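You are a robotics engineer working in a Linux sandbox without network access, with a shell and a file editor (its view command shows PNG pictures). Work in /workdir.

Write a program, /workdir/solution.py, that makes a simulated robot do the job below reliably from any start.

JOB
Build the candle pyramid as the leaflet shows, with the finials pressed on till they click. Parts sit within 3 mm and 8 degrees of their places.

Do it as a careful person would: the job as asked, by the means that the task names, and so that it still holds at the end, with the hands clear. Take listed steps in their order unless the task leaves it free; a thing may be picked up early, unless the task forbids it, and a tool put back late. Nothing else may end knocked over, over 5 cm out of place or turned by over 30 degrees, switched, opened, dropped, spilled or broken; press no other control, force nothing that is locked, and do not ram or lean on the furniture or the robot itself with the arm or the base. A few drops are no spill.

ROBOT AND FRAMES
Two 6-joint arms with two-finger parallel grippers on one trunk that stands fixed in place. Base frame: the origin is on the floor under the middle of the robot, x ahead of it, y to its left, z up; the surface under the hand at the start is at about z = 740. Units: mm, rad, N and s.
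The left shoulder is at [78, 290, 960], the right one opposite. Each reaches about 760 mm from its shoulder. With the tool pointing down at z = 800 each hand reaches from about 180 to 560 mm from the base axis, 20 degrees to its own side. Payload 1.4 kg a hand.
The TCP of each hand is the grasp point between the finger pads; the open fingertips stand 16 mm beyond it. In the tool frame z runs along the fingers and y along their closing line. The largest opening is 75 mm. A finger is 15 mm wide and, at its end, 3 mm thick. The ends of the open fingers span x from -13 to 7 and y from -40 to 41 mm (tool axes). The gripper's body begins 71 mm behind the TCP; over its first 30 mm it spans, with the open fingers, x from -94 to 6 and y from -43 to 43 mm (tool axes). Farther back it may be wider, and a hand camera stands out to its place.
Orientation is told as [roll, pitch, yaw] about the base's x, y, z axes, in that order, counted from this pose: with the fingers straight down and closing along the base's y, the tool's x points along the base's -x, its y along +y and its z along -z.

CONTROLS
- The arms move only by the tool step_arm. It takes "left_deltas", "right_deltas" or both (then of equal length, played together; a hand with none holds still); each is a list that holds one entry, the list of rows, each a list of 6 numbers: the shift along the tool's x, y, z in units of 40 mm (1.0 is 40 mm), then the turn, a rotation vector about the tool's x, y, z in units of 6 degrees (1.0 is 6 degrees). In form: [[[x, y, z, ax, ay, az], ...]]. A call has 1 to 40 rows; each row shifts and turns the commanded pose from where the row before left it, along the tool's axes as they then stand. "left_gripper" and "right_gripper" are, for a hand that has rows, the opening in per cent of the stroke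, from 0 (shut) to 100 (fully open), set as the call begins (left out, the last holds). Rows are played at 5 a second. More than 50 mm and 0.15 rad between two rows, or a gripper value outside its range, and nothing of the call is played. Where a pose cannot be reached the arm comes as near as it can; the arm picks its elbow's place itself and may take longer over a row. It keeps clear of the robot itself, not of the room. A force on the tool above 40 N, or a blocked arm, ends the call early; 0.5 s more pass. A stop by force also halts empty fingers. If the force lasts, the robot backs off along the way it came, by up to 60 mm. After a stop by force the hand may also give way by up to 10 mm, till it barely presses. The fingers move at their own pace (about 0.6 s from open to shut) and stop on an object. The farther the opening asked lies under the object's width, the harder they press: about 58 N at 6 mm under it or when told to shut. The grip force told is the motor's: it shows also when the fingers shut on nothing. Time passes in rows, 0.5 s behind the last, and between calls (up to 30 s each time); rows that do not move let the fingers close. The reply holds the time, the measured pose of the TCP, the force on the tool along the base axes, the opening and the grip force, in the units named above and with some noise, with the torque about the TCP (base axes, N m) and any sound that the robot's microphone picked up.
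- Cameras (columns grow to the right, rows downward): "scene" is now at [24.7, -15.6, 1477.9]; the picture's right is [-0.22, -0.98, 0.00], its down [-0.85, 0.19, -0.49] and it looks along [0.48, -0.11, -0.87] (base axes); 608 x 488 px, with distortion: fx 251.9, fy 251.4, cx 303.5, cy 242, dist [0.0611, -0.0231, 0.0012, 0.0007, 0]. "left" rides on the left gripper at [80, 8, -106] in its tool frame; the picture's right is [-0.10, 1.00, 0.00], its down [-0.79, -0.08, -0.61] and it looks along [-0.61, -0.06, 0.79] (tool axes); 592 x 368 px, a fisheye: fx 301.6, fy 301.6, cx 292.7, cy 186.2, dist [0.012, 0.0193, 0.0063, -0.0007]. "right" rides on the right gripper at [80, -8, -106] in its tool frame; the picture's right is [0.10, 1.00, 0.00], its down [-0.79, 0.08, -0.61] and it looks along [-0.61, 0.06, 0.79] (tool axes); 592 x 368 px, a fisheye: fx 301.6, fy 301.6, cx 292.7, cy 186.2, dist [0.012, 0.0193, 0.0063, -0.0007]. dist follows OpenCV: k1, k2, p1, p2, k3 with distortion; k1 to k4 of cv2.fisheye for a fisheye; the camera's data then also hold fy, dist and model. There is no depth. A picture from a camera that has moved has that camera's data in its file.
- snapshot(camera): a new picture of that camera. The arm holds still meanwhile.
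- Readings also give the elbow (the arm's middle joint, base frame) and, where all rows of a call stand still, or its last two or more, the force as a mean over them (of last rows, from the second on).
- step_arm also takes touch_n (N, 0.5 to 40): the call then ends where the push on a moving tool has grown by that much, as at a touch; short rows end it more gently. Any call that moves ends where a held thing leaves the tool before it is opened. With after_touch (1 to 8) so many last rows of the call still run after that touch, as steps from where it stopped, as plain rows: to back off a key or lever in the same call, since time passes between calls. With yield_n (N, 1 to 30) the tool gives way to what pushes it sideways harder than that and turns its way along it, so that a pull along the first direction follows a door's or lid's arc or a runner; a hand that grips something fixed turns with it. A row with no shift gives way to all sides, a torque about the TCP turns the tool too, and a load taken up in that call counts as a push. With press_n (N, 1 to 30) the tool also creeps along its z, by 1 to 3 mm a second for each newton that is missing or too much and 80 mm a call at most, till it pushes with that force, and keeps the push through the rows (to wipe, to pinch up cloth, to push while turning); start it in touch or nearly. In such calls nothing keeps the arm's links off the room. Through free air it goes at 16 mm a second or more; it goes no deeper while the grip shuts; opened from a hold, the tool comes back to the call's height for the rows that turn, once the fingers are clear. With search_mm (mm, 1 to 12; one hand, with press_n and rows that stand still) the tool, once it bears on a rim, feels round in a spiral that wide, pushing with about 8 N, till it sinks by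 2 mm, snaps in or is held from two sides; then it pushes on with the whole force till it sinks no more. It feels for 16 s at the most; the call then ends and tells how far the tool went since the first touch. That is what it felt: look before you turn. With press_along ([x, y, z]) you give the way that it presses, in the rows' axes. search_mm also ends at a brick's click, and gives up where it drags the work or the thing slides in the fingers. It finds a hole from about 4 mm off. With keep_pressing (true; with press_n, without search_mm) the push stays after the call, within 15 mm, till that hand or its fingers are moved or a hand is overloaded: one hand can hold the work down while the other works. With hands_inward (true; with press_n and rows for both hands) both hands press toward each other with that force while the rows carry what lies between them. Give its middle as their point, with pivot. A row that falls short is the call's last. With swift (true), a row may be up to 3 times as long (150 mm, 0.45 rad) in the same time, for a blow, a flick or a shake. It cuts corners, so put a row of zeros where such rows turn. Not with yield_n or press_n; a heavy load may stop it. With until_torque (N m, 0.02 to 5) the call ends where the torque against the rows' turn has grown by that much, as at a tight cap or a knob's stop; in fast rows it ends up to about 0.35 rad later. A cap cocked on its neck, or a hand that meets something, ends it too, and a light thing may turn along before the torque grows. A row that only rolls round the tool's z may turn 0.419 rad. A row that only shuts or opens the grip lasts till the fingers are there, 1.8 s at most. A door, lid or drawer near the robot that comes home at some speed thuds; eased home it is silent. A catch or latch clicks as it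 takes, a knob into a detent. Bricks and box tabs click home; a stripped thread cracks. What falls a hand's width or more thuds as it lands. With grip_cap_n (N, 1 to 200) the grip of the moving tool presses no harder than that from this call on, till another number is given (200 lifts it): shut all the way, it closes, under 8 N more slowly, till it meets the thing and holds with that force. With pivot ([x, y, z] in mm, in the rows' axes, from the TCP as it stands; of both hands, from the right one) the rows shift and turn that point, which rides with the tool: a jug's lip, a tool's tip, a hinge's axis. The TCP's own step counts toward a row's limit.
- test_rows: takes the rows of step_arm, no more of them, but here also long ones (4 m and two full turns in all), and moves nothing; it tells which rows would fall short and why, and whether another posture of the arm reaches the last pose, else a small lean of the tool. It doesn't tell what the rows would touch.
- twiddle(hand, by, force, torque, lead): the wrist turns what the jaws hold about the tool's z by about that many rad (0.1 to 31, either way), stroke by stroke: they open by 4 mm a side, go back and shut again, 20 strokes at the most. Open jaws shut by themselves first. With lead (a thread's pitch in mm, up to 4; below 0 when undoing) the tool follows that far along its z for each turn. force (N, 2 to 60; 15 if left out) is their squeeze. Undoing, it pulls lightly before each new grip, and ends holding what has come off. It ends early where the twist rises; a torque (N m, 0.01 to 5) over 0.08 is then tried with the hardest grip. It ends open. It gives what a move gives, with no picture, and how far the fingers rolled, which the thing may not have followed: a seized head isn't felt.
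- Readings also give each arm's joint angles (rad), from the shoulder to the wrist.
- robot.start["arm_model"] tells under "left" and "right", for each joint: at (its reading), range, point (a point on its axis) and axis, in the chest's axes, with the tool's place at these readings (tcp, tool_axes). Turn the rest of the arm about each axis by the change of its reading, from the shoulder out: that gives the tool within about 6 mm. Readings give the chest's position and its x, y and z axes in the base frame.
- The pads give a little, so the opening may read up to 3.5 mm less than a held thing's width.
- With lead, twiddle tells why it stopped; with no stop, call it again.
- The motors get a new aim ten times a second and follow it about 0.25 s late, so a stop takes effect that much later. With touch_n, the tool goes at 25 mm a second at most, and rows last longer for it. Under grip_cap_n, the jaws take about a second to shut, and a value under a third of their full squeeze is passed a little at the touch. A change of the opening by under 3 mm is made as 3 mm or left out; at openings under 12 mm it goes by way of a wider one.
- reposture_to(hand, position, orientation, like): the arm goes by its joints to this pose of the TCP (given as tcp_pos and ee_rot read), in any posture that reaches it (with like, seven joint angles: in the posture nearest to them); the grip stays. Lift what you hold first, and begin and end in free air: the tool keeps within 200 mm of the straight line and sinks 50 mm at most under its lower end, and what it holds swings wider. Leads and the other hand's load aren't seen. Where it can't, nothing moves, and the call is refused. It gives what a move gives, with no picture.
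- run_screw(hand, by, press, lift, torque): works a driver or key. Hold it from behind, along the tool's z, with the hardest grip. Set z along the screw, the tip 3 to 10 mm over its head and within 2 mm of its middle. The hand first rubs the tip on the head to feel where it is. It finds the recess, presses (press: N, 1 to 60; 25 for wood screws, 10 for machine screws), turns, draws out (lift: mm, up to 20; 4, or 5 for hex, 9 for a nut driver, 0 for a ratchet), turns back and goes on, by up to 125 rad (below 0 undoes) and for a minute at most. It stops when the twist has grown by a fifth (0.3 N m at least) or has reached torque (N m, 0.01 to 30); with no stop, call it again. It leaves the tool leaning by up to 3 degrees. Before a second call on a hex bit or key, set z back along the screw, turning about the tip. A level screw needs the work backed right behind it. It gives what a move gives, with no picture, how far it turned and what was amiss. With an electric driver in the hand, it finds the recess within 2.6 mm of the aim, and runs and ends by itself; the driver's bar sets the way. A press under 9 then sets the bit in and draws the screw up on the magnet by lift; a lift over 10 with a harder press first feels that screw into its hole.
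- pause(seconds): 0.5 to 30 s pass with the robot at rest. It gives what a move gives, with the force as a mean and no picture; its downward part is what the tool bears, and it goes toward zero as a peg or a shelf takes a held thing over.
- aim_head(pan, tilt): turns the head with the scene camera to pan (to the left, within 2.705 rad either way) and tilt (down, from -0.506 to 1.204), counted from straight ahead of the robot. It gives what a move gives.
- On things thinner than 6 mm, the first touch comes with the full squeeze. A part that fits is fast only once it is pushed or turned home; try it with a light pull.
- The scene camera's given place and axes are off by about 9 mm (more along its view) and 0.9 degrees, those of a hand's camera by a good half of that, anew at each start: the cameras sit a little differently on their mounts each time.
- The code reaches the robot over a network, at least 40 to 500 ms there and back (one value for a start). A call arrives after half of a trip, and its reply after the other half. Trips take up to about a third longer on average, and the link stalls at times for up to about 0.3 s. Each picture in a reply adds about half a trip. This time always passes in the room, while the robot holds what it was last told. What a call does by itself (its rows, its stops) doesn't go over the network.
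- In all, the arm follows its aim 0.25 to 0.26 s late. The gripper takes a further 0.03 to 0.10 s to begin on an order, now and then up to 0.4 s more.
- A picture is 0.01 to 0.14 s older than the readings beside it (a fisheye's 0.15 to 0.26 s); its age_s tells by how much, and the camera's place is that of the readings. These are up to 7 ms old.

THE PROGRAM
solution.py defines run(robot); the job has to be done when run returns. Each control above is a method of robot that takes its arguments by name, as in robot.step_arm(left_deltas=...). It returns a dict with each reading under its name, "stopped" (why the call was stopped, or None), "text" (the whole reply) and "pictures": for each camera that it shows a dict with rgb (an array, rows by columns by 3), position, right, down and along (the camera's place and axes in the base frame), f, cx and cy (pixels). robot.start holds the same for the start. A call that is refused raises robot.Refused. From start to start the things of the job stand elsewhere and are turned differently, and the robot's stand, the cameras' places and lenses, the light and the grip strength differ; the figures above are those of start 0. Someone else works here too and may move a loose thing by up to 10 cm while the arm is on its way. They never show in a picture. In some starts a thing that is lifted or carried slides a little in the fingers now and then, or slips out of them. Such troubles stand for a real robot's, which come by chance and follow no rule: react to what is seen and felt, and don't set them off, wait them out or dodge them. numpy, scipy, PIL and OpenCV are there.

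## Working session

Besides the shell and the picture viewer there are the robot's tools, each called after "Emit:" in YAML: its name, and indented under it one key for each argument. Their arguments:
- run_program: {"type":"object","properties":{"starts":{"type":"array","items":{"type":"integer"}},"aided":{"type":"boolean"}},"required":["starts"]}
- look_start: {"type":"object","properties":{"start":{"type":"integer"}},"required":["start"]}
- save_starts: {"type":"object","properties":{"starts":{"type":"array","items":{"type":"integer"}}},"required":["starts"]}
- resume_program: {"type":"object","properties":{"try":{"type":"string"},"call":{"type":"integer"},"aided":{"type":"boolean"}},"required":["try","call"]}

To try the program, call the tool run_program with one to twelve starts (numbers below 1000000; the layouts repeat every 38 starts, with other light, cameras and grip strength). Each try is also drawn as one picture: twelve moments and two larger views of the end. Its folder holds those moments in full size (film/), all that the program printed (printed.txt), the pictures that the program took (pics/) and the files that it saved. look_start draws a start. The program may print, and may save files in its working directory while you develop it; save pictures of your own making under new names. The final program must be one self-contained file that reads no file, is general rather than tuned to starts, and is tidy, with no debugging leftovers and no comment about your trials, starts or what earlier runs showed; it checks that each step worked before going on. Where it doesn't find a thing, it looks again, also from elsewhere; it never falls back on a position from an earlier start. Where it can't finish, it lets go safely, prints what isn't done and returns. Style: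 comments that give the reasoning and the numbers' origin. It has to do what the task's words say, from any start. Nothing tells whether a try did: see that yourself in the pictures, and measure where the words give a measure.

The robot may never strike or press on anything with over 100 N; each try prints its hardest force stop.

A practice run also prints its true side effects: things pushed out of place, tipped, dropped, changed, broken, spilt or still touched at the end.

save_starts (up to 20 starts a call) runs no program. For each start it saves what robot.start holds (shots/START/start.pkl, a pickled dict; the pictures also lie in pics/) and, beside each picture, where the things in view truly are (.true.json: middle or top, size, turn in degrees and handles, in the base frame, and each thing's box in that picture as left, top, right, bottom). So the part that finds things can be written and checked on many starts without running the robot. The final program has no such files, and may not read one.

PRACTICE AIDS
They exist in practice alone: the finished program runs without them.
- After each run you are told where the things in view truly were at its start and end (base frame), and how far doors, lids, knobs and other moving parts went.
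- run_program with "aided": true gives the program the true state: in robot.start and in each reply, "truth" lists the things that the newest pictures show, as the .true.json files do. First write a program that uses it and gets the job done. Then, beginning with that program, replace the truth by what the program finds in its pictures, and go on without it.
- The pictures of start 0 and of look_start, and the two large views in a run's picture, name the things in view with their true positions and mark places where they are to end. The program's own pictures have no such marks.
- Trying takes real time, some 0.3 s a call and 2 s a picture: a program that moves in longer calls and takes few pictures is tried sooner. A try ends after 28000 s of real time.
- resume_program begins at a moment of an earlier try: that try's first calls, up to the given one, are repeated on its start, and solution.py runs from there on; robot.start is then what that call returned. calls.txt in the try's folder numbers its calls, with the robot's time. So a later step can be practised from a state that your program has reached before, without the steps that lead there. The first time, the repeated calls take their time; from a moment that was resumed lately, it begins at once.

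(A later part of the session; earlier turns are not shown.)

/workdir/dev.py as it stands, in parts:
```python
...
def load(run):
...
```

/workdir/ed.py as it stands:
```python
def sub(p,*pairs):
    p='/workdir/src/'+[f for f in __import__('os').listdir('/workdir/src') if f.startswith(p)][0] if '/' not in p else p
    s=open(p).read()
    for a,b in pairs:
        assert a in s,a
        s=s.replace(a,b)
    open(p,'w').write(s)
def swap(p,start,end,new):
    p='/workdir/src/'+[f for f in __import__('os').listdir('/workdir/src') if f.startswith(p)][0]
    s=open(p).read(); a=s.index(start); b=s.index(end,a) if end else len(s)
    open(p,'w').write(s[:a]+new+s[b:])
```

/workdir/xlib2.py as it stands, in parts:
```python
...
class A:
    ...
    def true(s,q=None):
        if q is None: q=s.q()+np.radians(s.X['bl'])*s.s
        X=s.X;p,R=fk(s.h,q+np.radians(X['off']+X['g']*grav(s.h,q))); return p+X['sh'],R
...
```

```bash
cd /workdir && cat src/p2*.py | sed -n 60,283p; cat mp.py
```

```text
        i = self.walls
        start, ray = (points - self.at)[:, None], (eye - points)[:, None] + 1e-9
        pad = max(margin, -0.05)
        ends = np.stack([self.z[i] - pad - start[..., 2], self.z[i + 1] + pad - start[..., 2]]) / ray[..., 2]
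        first, last = np.maximum(ends.min(0), 0), np.minimum(ends.max(0), 1)
        slope = self.flare[i] / self.rise[i]
        radius, growth = self.r[i] + margin + slope * (start[..., 2] - self.z[i]), slope * ray[..., 2]
        a = (ray[..., :2] ** 2).sum(-1) - growth ** 2
        b = (start * ray)[..., :2].sum(-1) - radius * growth
        t = np.stack([first, last, np.clip(-b / (a + 1e-9), first, last)])
        widest = np.maximum(self.r[i], self.r[i + 1]) + margin
        off_axis = np.hypot(start[..., 0] + t * ray[..., 0], start[..., 1] + t * ray[..., 1])
        return ((off_axis < np.minimum(radius + t * growth, widest)).any(0) & (first < last)).any(1)

    def distance(self, points):
        x, y, z = (points - self.at).T
        out, up = np.hypot(x, y)[:, None] - self.r[:-1], z[:, None] - self.z[:-1]
        share = np.clip((out * self.flare + up * self.rise) / (self.flare ** 2 + self.rise ** 2), 0, 1)
        inside = np.hypot(x, y) < np.interp(z, self.z, self.r, 0, 0)
        return np.hypot(out - share * self.flare, up - share * self.rise).min(1) * (1 - 2 * inside)

    def skin(self, spacing):
        heights = np.unique(np.r_[self.z, np.arange(self.z[0], self.z[-1], spacing)])
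        rings = list(zip(self.z, self.r)) + list(zip(heights, np.interp(heights, self.z, self.r)))
        rings += [(self.z[0], r) for r in np.arange(spacing, self.r[1], spacing)]
        return self.at + np.vstack([ring_directions(r, spacing, 6) * r + UP * z for z, r in set(rings)])


def ring_directions(radius, spacing, fewest=14):
    count = int(np.clip(2 * np.pi * radius / spacing, fewest, 90))
    return level(np.arange(count) * 2 * np.pi / count)


class Block:
    """The convex solid around some corners. Each seam lists corners where it merges into another."""

    def __init__(self, colour, corners, seams=()):
        self.colour, self.corners = colour, np.array(corners, float)
        hull = ConvexHull(self.corners)
        self.normals, self.offsets, self.faces = hull.equations[:, :3], hull.equations[:, 3], hull.simplices
        edges = [(f, g, *np.delete(self.faces[f], k)) for (f, k), g in np.ndenumerate(hull.neighbors) if f < g]
        self.edges = np.array([edge for edge in edges if not any(set(edge[2:]) <= set(seam) for seam in seams)])

    def outline(self, eye, spacing):
        facing = self.normals @ eye + self.offsets > 0
        for f, g, a, b in self.edges[facing[self.edges[:, 0]] != facing[self.edges[:, 1]]]:
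            along = self.corners[b] - self.corners[a]
            count = round(np.linalg.norm(along) / spacing / 2)
            share = (np.arange(count)[:, None] + 0.5) / max(count, 1)
            yield self.corners[a] + share * along, along, self.normals[f] + self.normals[g]

    def hides(self, points, eye, margin):
        height = points @ self.normals.T + self.offsets - margin
        rate = (eye - points) @ self.normals.T + 1e-12
        first = np.where(rate < 0, -height / rate, 0).max(1).clip(0)
        return first < np.where(rate > 0, -height / rate, 1).min(1).clip(None, 1)

    def distance(self, points):
        return (points @ self.normals.T + self.offsets).max(1)

    def skin(self, spacing):
        points = []
        for a, b, c in self.corners[self.faces]:
            n = int(2 * max(np.linalg.norm([b - a, c - a], axis=1)) / spacing) + 1
            points += [a + (b - a) * i / n + (c - a) * j / n for i in range(n + 1) for j in range(n + 1 - i)]
        points = np.array(points)
        return np.r_[self.corners, points[np.unique(points // spacing, axis=0, return_index=True)[1]]]


def box(colour, xs, ys, zs):
    return Block(colour, list(itertools.product(xs, ys, zs)))


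class Hole:
    """The mouth of a hole in a level face of the given colour."""

    def __init__(self, colour, centre, radius):
        self.colour, self.centre, self.radius = colour, np.array(centre, float), radius

    def outline(self, eye, spacing):
        if unit(eye - self.centre)[2] > 0.25:
            out = ring_directions(self.radius, spacing)
            yield self.centre + out * self.radius, np.cross(UP, out), -out


class Shape:
    """Solids and holes in a part's own frame: the origin under its foot, z along its axis.

    It looks the same so many times (repeats) in a turn about z, or at any angle if that is 0.
    If it can lie on its side, lying is how many degrees its axis then is from upright.
    """

    def __init__(self, name, solids, holes=(), repeats=0, lying=0):
        self.name, self.solids, self.holes, self.repeats, self.lying = name, solids, list(holes), repeats, lying * DEG
        self.skins = [solid.skin(np.clip(np.ptp(solid.skin(30.0), axis=0).max() / 20, 2.5, 9)) for solid in solids]
        self.skin = np.vstack(self.skins)
        self.height = self.skin[:, 2].max()
        self.radius = np.hypot(*self.skin[:, :2].T).max()
        self.middle = (self.skin.min(0) + self.skin.max(0)) / 2
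        self.reach = np.linalg.norm(self.skin - self.middle, axis=1).max()
        self.is_small = self.reach < 35

    def outline(self, eye, spacing):
        """Rows of point, tangent, outward direction and the number of the colour inside."""
        rows = [np.zeros((0, 10))]
        for piece in self.solids + self.holes:
            for vectors in piece.outline(eye, spacing):
                colour = np.full((len(vectors[0]), 1), COLOUR_NAMES.index(piece.colour))
                rows.append(np.hstack([*np.broadcast_arrays(*vectors), colour]))
        rows = np.vstack(rows)
        return rows[~self.hides(rows[:, :3], eye, -0.3)]

    def hides(self, points, eye, margin):
        return np.any([solid.hides(points, eye, margin) for solid in self.solids], axis=0)

    def distance(self, points):
        return np.min([solid.distance(points) for solid in self.solids], axis=0)

    def resting(self, tilt=0.0, height=0.0):
        """Its pose at that tilt on a level face, with its middle over the origin."""
        rotation = turn_y(tilt)
        return frame([-(rotation @ self.middle)[0], 0, height - (self.skin @ rotation[2]).min()], rotation)

    def rests(self, height=0.0):
        return [self.resting(0, height)] + [self.resting(self.lying, height)] * (self.lying > 0)


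def four(radius, degrees, height=0.0):
    return level((degrees + 90 * np.arange(4)) * DEG) * radius + UP * height


def vane(angle):
    outline = [(17, 5.3), (71.4, 17.2), (84.8, 10.1)]
    corners = np.array([(x, side * y, z) for x, y in outline for side in (-1, 1) for z in (-1, 1)])
    return Block("maple", moved(frame(UP * 14.2, turn_z(angle) @ turn_x(30 * DEG)), corners))


# The parts were measured by fitting these outlines to many close pictures, and with the gripper.
PILLAR_HOLES, CUPS, TREE_HOLES = four(58, 45, 20), four(80, 0, 20), four(30, 0, 8)
BASE = Shape("base", [Lathe("walnut", [(0, 92.5), (1.5, 95), (5.2, 95), (10.3, 91.7), (12.7, 93.7), (19.2, 93.7), (20, 92)]),
                      Lathe("brass", [(20, 15.9), (23.2, 15.9), (23.2, 2.8), (30, 2.8), (31, 2)])]
             + [Lathe("brass", [(20, 10.25), (30.5, 10.25)], cup) for cup in CUPS],
             [Hole("walnut", hole, 5.2) for hole in PILLAR_HOLES], repeats=4)
TURNTABLE = Shape("turntable", [Lathe("maple", [(0, 42.6), (1, 42.9), (7.8, 42.9), (7.8, 8.9), (25.8, 8.9), (26.8, 8.3)])],
                  [Hole("maple", hole, 3.2) for hole in [*TREE_HOLES, UP * 26.8]], repeats=4)
CROWN = Shape("crown", [Lathe("cherry", [(0, 65.1), (6.2, 70.1), (7, 70.1), (9, 68.6), (9, 15.8), (25, 15.8)])],
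              [Hole("cherry", hole, 4.2) for hole in four(58, 45, 9)] + [Hole("cherry", UP * 25, 3.5)], repeats=4)
WHEEL = Shape("vane wheel", [Lathe("cherry", [(0, 16.8), (22.8, 16.8), (26.8, 8.9), (42, 8.9), (46, 6.6)])]
              + [vane(45 * DEG * k) for k in range(8)], repeats=8)
PILLAR = Shape("pillar", [Lathe("maple", [
    (0, 4), (1, 5), (12, 5), (12, 9), (23.1, 9), (27.2, 6.6), (30.1, 8.1), (34.8, 6.4), (46, 8.7), (55.6, 9), (79, 7.2),
    (98.2, 5.9), (102.8, 8), (106.5, 5.8), (110.8, 9), (122, 9), (122, 4), (138, 4), (139, 3)])], lying=90)
CANDLE = Shape("candle", [Lathe("red", [(0, 6.3), (1, 6.95), (57.8, 6.95), (62.2, 4.7), (65.7, 1.1)])], lying=90)
TREE = Shape("tree", [Lathe("maple", [(0, 2.4), (0.7, 3), (7.2, 3)]), Lathe("fir", [
    (7.2, 5.5), (12.4, 10.4), (21.3, 10.4), (28.6, 6.7), (29.5, 9), (40, 4.3), (40.4, 6.4), (54.3, 0.8)])], lying=101)
FINIAL = Shape("finial", [Lathe("walnut", [
    (0, 8.8), (10.6, 8.8), (13.5, 5.5), (17.4, 7.7), (21.8, 7.9), (26.7, 5.1), (30.8, 1.2)])], lying=95)
SHAFT = Shape("fan shaft", [Lathe("steel", [(0, 2.3), (0.8, 2.95), (128.4, 2.95)]),
                            Lathe("walnut", [(128.4, 5.7), (130.4, 7.9), (147.2, 7.9), (148.6, 6.9)]),
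                            Lathe("steel", [(148.6, 2.95), (161.2, 2.95), (162, 2.3)])], lying=88)
WIDE_RACK = Shape("wide rack", [box("beech", (-50.5, 50.5), (-95.7, 95.7), (0, 25))], repeats=2)
LONG_RACK = Shape("long rack", [box("beech", (-22.6, 22.6), (-118.5, 118.5), (0, 25))], repeats=2)
LEAFLET = Shape("leaflet", [Block("paper", [(x + back, y, z) for x, z in ((0, 0), (111, 275)) for y in (-210, 210)
                                            for back in (0, 3)])], repeats=1)
CUP = Shape("cup", [Lathe("brass", [(0, 10.25), (10.5, 10.25)])])
BAR = Shape("bar", [box("beech", (-15, 15), (-22.6, 22.6), (0, 25))], repeats=2)
SLEEVE = Shape("sleeve", [Lathe("brass", [(25, 5), (51, 5)])])


def finger(side):
    """A finger with its pad at y = 0: cross-sections from its tip on, and the web behind them."""
    cuts = np.array([[(6.8, 0, 16), (6.8, 2.6, 16), (-4.2, 0, 16), (-4.2, 2.6, 16)],
                     [(6.7, 0.8, -10.6), (6.7, 7.5, -10.6), (-17.5, 0, 1.6), (-17.5, 7, 1.6)],
                     [(7, 1, -52.4), (7, 22.5, -47.1), (-48.5, 2.2, -32.7), (-48.5, 15, -32.7)],
                     [(7, 1, -70), (8.3, 25, -70), (-48, 1, -70), (-48, 25, -70)]]) * [1, side, 1]
    web = np.array([(-93, 3, -49), (-93, 14, -49), (-94, 3, -70), (-94, 25, -70)]) * [1, side, 1]
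    return ([Block("hand", np.r_[cuts[k], cuts[k + 1]], [range(4 * (k > 0)), range(4, 8)]) for k in range(3)]
            + [Block("hand", np.r_[cuts[2, 2:], cuts[3, 2:], web], [range(4)])])


FINGERS = [Shape("finger", finger(side)) for side in (-1, 1)]
PALM = Shape("palm", [box("hand", (-97, 9), (-48, 48), (-90, -61))])
# What a hand's own camera does not see: the gripper's end block and motor, the camera and its stalk.
WRIST = Shape("wrist", [box("hand", (-97, -72), (-30, 30), (-110, -90)), Lathe("hand", [(-200, 31), (-90, 31)], (-44, 0)),
                        box("hand", (74, 100), (-21, 21), (-131, -105)), box("hand", (-15, 74), (-16, 16), (-131, -115))])
# The robot's own plate, and the pedestal on it that an arm stands on.
PLATE_FRONT, PLATE_TOP = 151, 850
PEDESTAL = Shape("pedestal", [Lathe("hand", [(0, 62), (245, 62)])])
PLATE = Shape("piece of plate", [box("hand", (0, PLATE_FRONT + 6), (-50, 50), (0, PLATE_TOP + 6 - TABLE))])


class Thing(Node):
    members = ()    # the things that it stands for, if it is an assembly
    foot = None     # where it sits on its parent, once it is part of the pyramid
    clicked = False

    def __init__(self, shape, local, slack, parent=None):
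        super().__init__(local, slack, parent)
        self.shape = shape

    def reseat(self):
        """Takes back what looks have shifted a seated part by, since its fit does not let it wander."""
        if self.foot is not None:
            self.local = frame(self.foot, turn_z(bearing(self.local[:3, 0]) * (self.shape in (TURNTABLE, WHEEL))))

    @property
    def middle(self):
        return moved(self.pose, self.shape.middle)

    @property
    def top(self):
        return moved(self.pose, self.shape.skin)[:, 2].max()


@functools.lru_cache(8)
def joined(carrier, parts):
    """One thing for a carrier and the turned parts that stand in it, so that all their edges count together."""
    own, into = carrier.shape, inverse(carrier.pose)
    solids = [solid.shifted(moved(into, part.place)) for part in parts for solid in part.shape.solids]
    whole = Thing(Shape(own.name, own.solids + solids, own.holes), np.eye(4), FIXED, carrier)
    whole.members = carrier, *parts
    return whole


"""mp.py RUN:CALL ...: height maps of the last checkpoint before that call, with pick costs"""
import sys; A=sys.argv[1:]
exec(open('/workdir/st.py').read()); ims=[]
for x in A:
    run,c=x.split(':'); b,L=state(run,int(c))
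    r=b.relief(); h=r.layers[0][120:800,300:1150]; im=cv2.applyColorMap(np.uint8(np.clip(np.sqrt(h.clip(0))*17,0,255)),cv2.COLORMAP_TURBO)[::-1,::-1].copy()
    for t in b.things:
        if t.parent is None and t.shape.is_small:
            k=Holds(b.arms,t,b.relief([t])).costs.min()
            if k>8:
                print(run,t.shape.name,t.middle.round(),t.pose[:3,2].round(1),'%.1f'%k,'free %.1f'%Holds(b.arms,t,Relief([],b.clutter*0)).costs.min()); cv2.circle(im,(int(450-t.middle[1]),int(800-t.middle[0])),24,(255,255,255),1)
    cv2.putText(im,x,(10,40),0,1,(255,255,255),2); ims.append(im)
ims+=[0*ims[0]]*(len(ims)%2*(len(ims)>1)); im=np.vstack([np.hstack(ims[k:k+2]) for k in range(0,len(ims),2)])
cv2.imwrite('/workdir/tmp/a.png',cv2.resize(im,None,fx=.7,fy=.7,interpolation=cv2.INTER_AREA))
```

```bash
cd /workdir && sed -n 1,167p src/p1*.py; ls runs/038_start24/*.pkl runs/038_start33/*.pkl; grep CHECKPOINT runs/038_start24/log.txt runs/038_start33/log.txt | head -40
```

```text
"""Builds the candle pyramid in the order of its leaflet.

The arms are soft and their readings are off by degrees, while the fits leave about a
millimetre. So the program first calibrates each arm on the pyramid's base, keeps a model
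of every part, and lines each part up with its seat by fitting both outlines in the
pictures of the hands. Lengths are in mm and angles in rad, unless a name says degrees.
"""
import contextlib
import functools
import itertools
import re

import cv2
import numpy as np
from scipy import ndimage
from scipy.optimize import least_squares
from scipy.spatial import ConvexHull, cKDTree
from scipy.spatial.transform import Rotation

TABLE = 740.0
UP = np.array([0.0, 0.0, 1.0])
DEG = np.pi / 180


class Trouble(Exception):
    """A step did not work; the text says what was seen or felt."""


class Changed(Trouble):
    """Something on the bench is no longer where it was."""


# ---------------------------------------------------------------- frames

# Most of these take one pose or a whole array of them.

def frame(position=(0, 0, 0), rotation=np.eye(3)):
    pose = np.zeros(np.broadcast_shapes(np.shape(position)[:-1], rotation.shape[:-2]) + (4, 4))
    pose[..., :3, :3], pose[..., :3, 3], pose[..., 3, 3] = rotation, position, 1
    return pose


def turn(vector):
    return cv2.Rodrigues(np.array(vector, float))[0]


def turn_in_plane(i, j, angle):
    rotation = np.zeros(np.shape(angle) + (3, 3)) + np.eye(3)
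    rotation[..., i, i] = rotation[..., j, j] = np.cos(angle)
    rotation[..., j, i], rotation[..., i, j] = np.sin(angle), -np.sin(angle)
    return rotation


def turn_x(angle):
    return turn_in_plane(1, 2, angle)


def turn_y(angle):
    return turn_in_plane(2, 0, angle)


def turn_z(angle):
    return turn_in_plane(0, 1, angle)


def turn_vector(rotation):
    return Rotation.from_matrix(rotation).as_rotvec()


def turn_between(a, b):
    """The shortest turn that takes direction a to direction b."""
    axis = np.cross(a, b)
    sine = np.linalg.norm(axis)
    return turn(axis / (sine + 1e-12) * np.arctan2(sine, a @ b))


def twist(vector):
    return frame(vector[:3], turn(vector[3:]))


def twist_of(pose):
    return np.concatenate([pose[..., :3, 3], turn_vector(pose[..., :3, :3])], -1)


def inverse(pose):
    back = pose[..., :3, :3].swapaxes(-1, -2)
    return frame(-(back @ pose[..., :3, 3:])[..., 0], back)


def moved(pose, points):
    """The points under one pose, or a list of points under each of many poses."""
    shift = pose[:3, 3] if pose.ndim == 2 else pose[..., None, :3, 3]
    return points @ pose[..., :3, :3].swapaxes(-1, -2) + shift


def shifted(pose, shift):
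    return frame(pose[..., :3, 3] + shift, pose[..., :3, :3])


def adjoint(pose):
    """Takes a small twist from a pose's own axes to those that the pose is given in."""
    rotation = pose[:3, :3]
    return np.block([[rotation, np.cross(pose[:3, 3], rotation.T).T], [np.zeros((3, 3)), rotation]])


def unit(vectors):
    return vectors / (np.linalg.norm(vectors, axis=-1, keepdims=True) + 1e-12)


def level(angle):
    """The level direction (or directions) of that bearing."""
    return np.stack([np.cos(angle), np.sin(angle), 0 * angle], -1)


def bearing(vector):
    return np.arctan2(vector[..., 1], vector[..., 0])


def wrapped(angle, period=2 * np.pi):
    return (angle + period / 2) % period - period / 2


def tilt_of(pose):
    return np.arccos(np.clip(pose[2, 2], -1, 1))


def attitude(heading, lean):
    """Tool axes with a level closing line and the fingers leaning toward the heading."""
    return turn_z(heading) @ turn_y(-lean) @ np.diag([-1.0, 1.0, -1.0])


def sigmas(across, up, tilt, spin):
    """One sigma of a pose: level and upright shift in mm, tilt and spin in degrees."""
    return np.array([across, across, up, tilt * DEG, tilt * DEG, spin * DEG])


FIXED = np.zeros(6)


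class Node:
    """A pose within its parent's, with the slack (one sigma, parent's axes) that a look may take up."""

    def __init__(self, local, slack, parent=None):
        self.local, self.slack, self.parent = local, np.array(slack, float), parent

    @property
    def pose(self):
        return self.local if self.parent is None else self.parent.pose @ self.local

    @property
    def place(self):
        return self.pose[:3, 3].copy()

    def chain(self):
        return [self] + (self.parent.chain() if self.parent else [])

    def hang(self, parent, pose, slack):
        self.parent, self.slack = parent, np.array(slack, float)
        self.local = pose if parent is None else inverse(parent.pose) @ pose

    def adjust(self, step):
        self.local = frame(self.local[:3, 3] + step[:3], turn(step[3:]) @ self.local[:3, :3])

    def slack_frame(self):
        return frame(self.place, self.parent.pose[:3, :3] if self.parent else np.eye(3))


runs/038_start24/rec.pkl
runs/038_start24/state1018.pkl
runs/038_start24/state147.pkl
runs/038_start24/state209.pkl
runs/038_start24/state249.pkl
runs/038_start24/state312.pkl
runs/038_start24/state367.pkl
runs/038_start24/state43.pkl
runs/038_start24/state462.pkl
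runs/038_start24/state505.pkl
runs/038_start24/state543.pkl
runs/038_start24/state589.pkl
runs/038_start24/state644.pkl
runs/038_start24/state695.pkl
runs/038_start24/state751.pkl
runs/038_start24/state798.pkl
runs/038_start24/state838.pkl
runs/038_start24/state883.pkl
runs/038_start24/state943.pkl
runs/038_start33/rec.pkl
runs/038_start33/state137.pkl
runs/038_start33/state178.pkl
runs/038_start33/state218.pkl
runs/038_start33/state264.pkl
runs/038_start33/state308.pkl
runs/038_start33/state353.pkl
runs/038_start33/state388.pkl
runs/038_start33/state429.pkl
runs/038_start33/state43.pkl
runs/038_start33/state483.pkl
runs/038_start33/state535.pkl
runs/038_start33/state580.pkl
runs/038_start33/state628.pkl
runs/038_start33/state669.pkl
runs/038_start33/state706.pkl
runs/038_start33/state783.pkl
runs/038_start33/state841.pkl
runs/038_start33/state93.pkl
runs/038_start24/log.txt:  43 CHECKPOINT survey t=105 cpu=30 mem=228
runs/038_start24/log.txt: 147 CHECKPOINT turntable t=417 cpu=433 mem=337
runs/038_start24/log.txt: 209 CHECKPOINT tree t=537 cpu=444 mem=337
runs/038_start24/log.txt: 249 CHECKPOINT tree t=628 cpu=451 mem=337
runs/038_start24/log.txt: 312 CHECKPOINT tree t=750 cpu=460 mem=337
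runs/038_start24/log.txt: 367 CHECKPOINT tree t=870 cpu=469 mem=337
runs/038_start24/log.txt: 462 CHECKPOINT pillar t=1062 cpu=478 mem=337
runs/038_start24/log.txt: 505 CHECKPOINT pillar t=1148 cpu=482 mem=337
runs/038_start24/log.txt: 543 CHECKPOINT pillar t=1234 cpu=487 mem=337
runs/038_start24/log.txt: 589 CHECKPOINT pillar t=1333 cpu=492 mem=337
runs/038_start24/log.txt: 644 CHECKPOINT candle t=1449 cpu=498 mem=337
runs/038_start24/log.txt: 695 CHECKPOINT candle t=1566 cpu=503 mem=337
runs/038_start24/log.txt: 751 CHECKPOINT candle t=1686 cpu=509 mem=337
runs/038_start24/log.txt: 798 CHECKPOINT candle t=1790 cpu=514 mem=337
runs/038_start24/log.txt: 838 CHECKPOINT crown t=1882 cpu=519 mem=337
runs/038_start24/log.txt: 883 CHECKPOINT finial t=1983 cpu=526 mem=337
runs/038_start24/log.txt: 943 CHECKPOINT finial t=2108 cpu=534 mem=337
runs/038_start24/log.txt:1018 CHECKPOINT finial t=2276 cpu=544 mem=337
runs/038_start33/log.txt:  43 CHECKPOINT survey t=93 cpu=30 mem=228
runs/038_start33/log.txt:  93 CHECKPOINT turntable t=246 cpu=109 mem=337
runs/038_start33/log.txt: 137 CHECKPOINT tree t=338 cpu=119 mem=337
runs/038_start33/log.txt: 178 CHECKPOINT tree t=418 cpu=128 mem=337
runs/038_start33/log.txt: 218 CHECKPOINT tree t=507 cpu=136 mem=337
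runs/038_start33/log.txt: 264 CHECKPOINT tree t=593 cpu=143 mem=337
runs/038_start33/log.txt: 308 CHECKPOINT pillar t=674 cpu=149 mem=337
runs/038_start33/log.txt: 353 CHECKPOINT pillar t=752 cpu=154 mem=337
runs/038_start33/log.txt: 388 CHECKPOINT pillar t=827 cpu=159 mem=337
runs/038_start33/log.txt: 429 CHECKPOINT pillar t=903 cpu=164 mem=337
runs/038_start33/log.txt: 483 CHECKPOINT candle t=1006 cpu=171 mem=337
runs/038_start33/log.txt: 535 CHECKPOINT candle t=1110 cpu=177 mem=337
runs/038_start33/log.txt: 580 CHECKPOINT candle t=1201 cpu=182 mem=337
runs/038_start33/log.txt: 628 CHECKPOINT candle t=1294 cpu=187 mem=337
runs/038_start33/log.txt: 669 CHECKPOINT crown t=1372 cpu=195 mem=337
runs/038_start33/log.txt: 706 CHECKPOINT finial t=1455 cpu=201 mem=337
runs/038_start33/log.txt: 783 CHECKPOINT finial t=1604 cpu=209 mem=337
runs/038_start33/log.txt: 841 CHECKPOINT finial t=1716 cpu=218 mem=337
```

```bash
cd /workdir && python mp.py 038_start24:367 038_start33:264 038_start24:43 038_start33:43; cat tmp/e51.py | head -60; ls shots | tr '\n' ' '; cat lay.py | head -30
```

```text
038_start24 finial [737.  26. 748.] [ 1.   0.3 -0.1] inf free inf
038_start33 finial [688.  -1. 748.] [ 0.2  1.  -0.1] inf free inf
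038_start24 finial [737.  26. 748.] [ 1.   0.3 -0.1] inf free inf
038_start33 finial [688.  -1. 748.] [ 0.2  1.  -0.1] inf free inf
import sys; sys.path.insert(0,'/workdir')
from ed import *
sub('p6',('''def viewpoints(arm, target):''','''def plan_rake(arm, part, relief):
    """The cost and the two tool poses of the best stroke that draws a far part nearer with the shut fingertips.

    Rolled on its side the hand has its camera off the bench, so it can lean more and reaches 50 mm farther.
    """
    heading = bearing(part.middle - arm.calibration.root)
    lean, roll, behind, height = np.array(list(itertools.product(
        np.arange(40, 70, 3) * DEG, np.array([-105, -90, 90, 105]) * DEG, range(8, 29, 4), range(6, 19, 2)))).T
    tips = np.r_[part.middle[:2], TABLE] + np.outer(behind, level(heading)) + np.outer(height, UP)
    starts = frame(tips, attitude(heading, lean) @ turn_z(roll)) @ frame([-1.3, 0, -16])
    ends = shifted(starts, np.outer(6 - height, UP) - 60 * level(heading))
    costs = height + pose_costs(arm, starts, relief, 0) + pose_costs(arm, ends, relief, 0)
    costs[part.shape.distance(np.vstack(moved(inverse(part.pose) @ starts, hand_points(0)))).reshape(len(tips), -1).min(1) < -1] = np.inf
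    return costs.min(), starts[costs.argmin()], ends[costs.argmin()]


def viewpoints(arm, target):'''))
0 1 10 11 12 13 14 15 16 17 18 19 2 20 21 22 23 24 25 26 27 28 29 3 30 31 32 33 34 35 36 37 4 5 6 7 8 9 import json,pickle,numpy as np
for s in range(38):
    d=pickle.load(open(f'shots/{s}/start.pkl','rb'))
    th={}
    for c in ['scene','left','right']:
        for t in json.load(open(f'shots/{s}/pics/000_{c}.true.json'))['things']:
            th[(t['name'],tuple(t['centre']))]=t
    by={}
    for (n,c),t in th.items(): by.setdefault(n,[]).append(t)
    o=f'{s} '
    for n in by:
        if 'candle' in n: continue
        l=by[n]
        if 'pillar' in n: l=[l[0],l[-1]]
        o+=n.split()[-1][:4]+' '+' '.join(f"{t['centre'][0]:.0f},{t['centre'][1]:.0f}"+(f"T{t['tilt']}" if t['tilt'] else '')+(f"/{t['yaw']:.0f}" if 'base' in n else '') for t in l)+' | '
    print(o)
```

View /workdir/tmp/a.png

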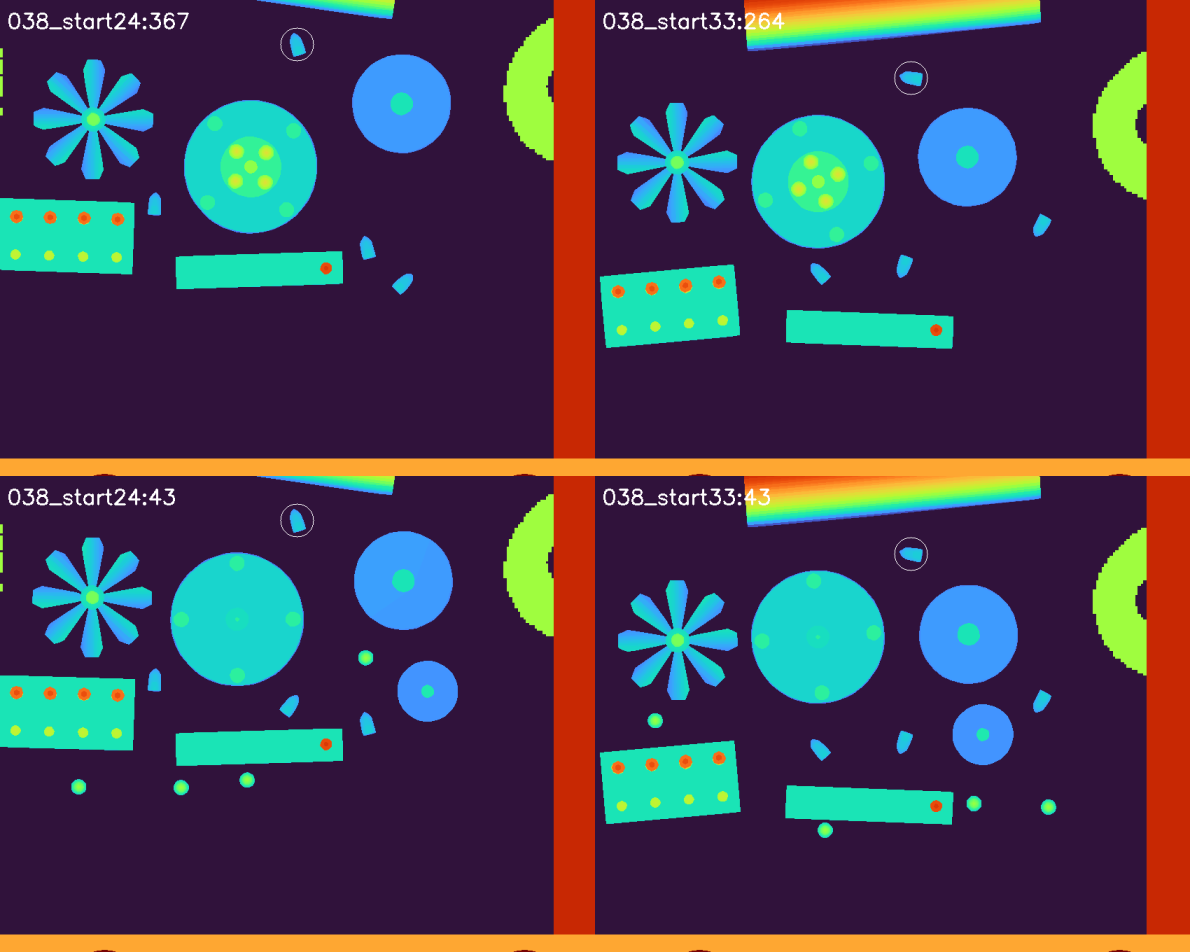

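```bash
cd /workdir && cat > tmp/far.py <<'E'
import json,numpy as np
for s in range(38):
    th={}
    for c in ['scene','left','right']:
        for t in json.load(open(f'/workdir/shots/{s}/pics/000_{c}.true.json'))['things']: th[(t['name'],tuple(t['centre']))]=t
    F=[t for t in th.values() if 'finial' in t['name'] or 'tree' in t['name']]
    r=[min(np.hypot(t['centre'][0]-60,abs(t['centre'][1])-300),999) for t in F]
    k=np.argsort(r)[::-1]
    if r[k[0]]>640 or len(F)<8:
        o={t['name'].split()[-1][:4]:[round(x) for x in t['centre'][:2]] for t in th.values() if any(w in t['name'] for w in('base','crown','wheel','leaf'))}
        print(s,len(F),[(F[i]['name'],[round(x) for x in F[i]['centre'][:2]],F[i]['tilt'],round(r[i])) for i in k[:2] if r[i]>620],o)
E
python tmp/far.py
```

```text
0 4 [] {'base': [585, -49], 'crow': [585, -240], 'whee': [608, 164]}
1 4 [('turned tree', [683, -15], 0, 685)] {'base': [552, -26], 'crow': [618, -219], 'whee': [602, 182]}
2 4 [] {'base': [595, -90], 'crow': [654, -278], 'whee': [635, 122]}
3 4 [] {'base': [445, -40], 'crow': [547, -244], 'whee': [502, 185]}
4 4 [] {'base': [502, 44], 'crow': [577, -184], 'whee': [528, 275]}
5 4 [] {'base': [445, 110], 'crow': [502, -107], 'whee': [486, 333]}
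6 4 [('turned tree', [630, -22], 0, 634)] {'base': [495, -40], 'crow': [562, -255], 'whee': [554, 176]}
7 4 [] {'base': [631, -42], 'crow': [648, -273], 'whee': [633, 165]}
8 4 [] {'base': [545, 10], 'crow': [634, -235], 'whee': [622, 227]}
9 4 [] {'base': [584, 16], 'crow': [619, -214], 'whee': [589, 232]}
10 4 [] {'base': [445, 10], 'crow': [518, -202], 'whee': [480, 217]}
11 4 [('turned tree', [723, 39], 0, 713)] {'base': [595, 10], 'crow': [692, -204], 'whee': [655, 226]}
12 4 [] {'base': [621, 14], 'crow': [644, -180], 'whee': [648, 228]}
13 4 [] {'base': [598, 112], 'crow': [580, -94], 'whee': [584, 336]}
14 4 [] {'base': [486, 48], 'crow': [515, -168], 'whee': [487, 264]}
15 4 [] {'base': [553, 57], 'crow': [586, -135], 'whee': [560, 265]}
16 4 [] {'base': [531, -95], 'crow': [542, -322], 'whee': [526, 135]}
17 4 [] {'base': [449, -31], 'crow': [489, -253], 'whee': [444, 175]}
18 4 [] {'base': [436, -54], 'crow': [485, -240], 'whee': [500, 186]}
19 4 [] {'base': [492, 93], 'crow': [575, -150], 'whee': [523, 301]}
20 4 [] {'base': [484, -53], 'crow': [512, -279], 'whee': [481, 173]}
21 4 [] {'base': [545, 10], 'crow': [608, -229], 'whee': [553, 230]}
22 4 [] {'base': [453, 124], 'crow': [494, -108], 'whee': [461, 331]}
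23 4 [] {'base': [595, 60], 'crow': [655, -136], 'whee': [627, 272]}
24 4 [] {'base': [595, 110], 'crow': [651, -127], 'whee': [629, 317]}
25 4 [] {'base': [608, 8], 'crow': [742, -218], 'whee': [641, 220]}
26 4 [] {'base': [568, 19], 'crow': [602, -238], 'whee': [560, 243]}
27 4 [] {'base': [484, 12], 'crow': [517, -212], 'whee': [495, 216]}
28 4 [] {'base': [534, -49], 'crow': [571, -268], 'whee': [524, 169]}
29 4 [] {'base': [531, 54], 'crow': [535, -140], 'whee': [528, 284]}
30 4 [] {'base': [450, 56], 'crow': [573, -143], 'whee': [430, 275]}
31 4 [] {'base': [596, -109], 'crow': [684, -319], 'whee': [612, 110]}
32 4 [] {'base': [503, 106], 'crow': [547, -92], 'whee': [542, 315]}
33 4 [] {'base': [580, 121], 'crow': [580, -94], 'whee': [580, 321]}
34 4 [] {'base': [472, -2], 'crow': [505, -210], 'whee': [455, 238]}
35 4 [] {'base': [629, -51], 'crow': [696, -269], 'whee': [697, 184]}
36 4 [] {'base': [545, 60], 'crow': [609, -156], 'whee': [588, 263]}
37 4 [] {'base': [545, 110], 'crow': [630, -118], 'whee': [581, 330]}
```

```bash
cd /workdir && python -c "
import json
print(sorted({t['name'] for t in json.load(open('shots/24/pics/000_scene.true.json'))['things']}))"; sed -i "s/'finial' in t\['name'\]/'acorn' in t['name'] or 'finial' in t['name'] or 'knob' in t['name']/" tmp/far.py; python tmp/far.py | grep -v ' \[\] '; ls runs | grep -E 'start(11|49|8|46|37)$'
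```

```text
['cherry crown', 'fan shaft', 'maple pillar', 'maple turntable', 'pyramid base', 'red candle', 'turned tree', 'vane wheel']
1 4 [('turned tree', [683, -15], 0, 685)] {'base': [552, -26], 'crow': [618, -219], 'whee': [602, 182]}
6 4 [('turned tree', [630, -22], 0, 634)] {'base': [495, -40], 'crow': [562, -255], 'whee': [554, 176]}
11 4 [('turned tree', [723, 39], 0, 713)] {'base': [595, 10], 'crow': [692, -204], 'whee': [655, 226]}
006_start8
008_start8
018_start11
036_start8
```

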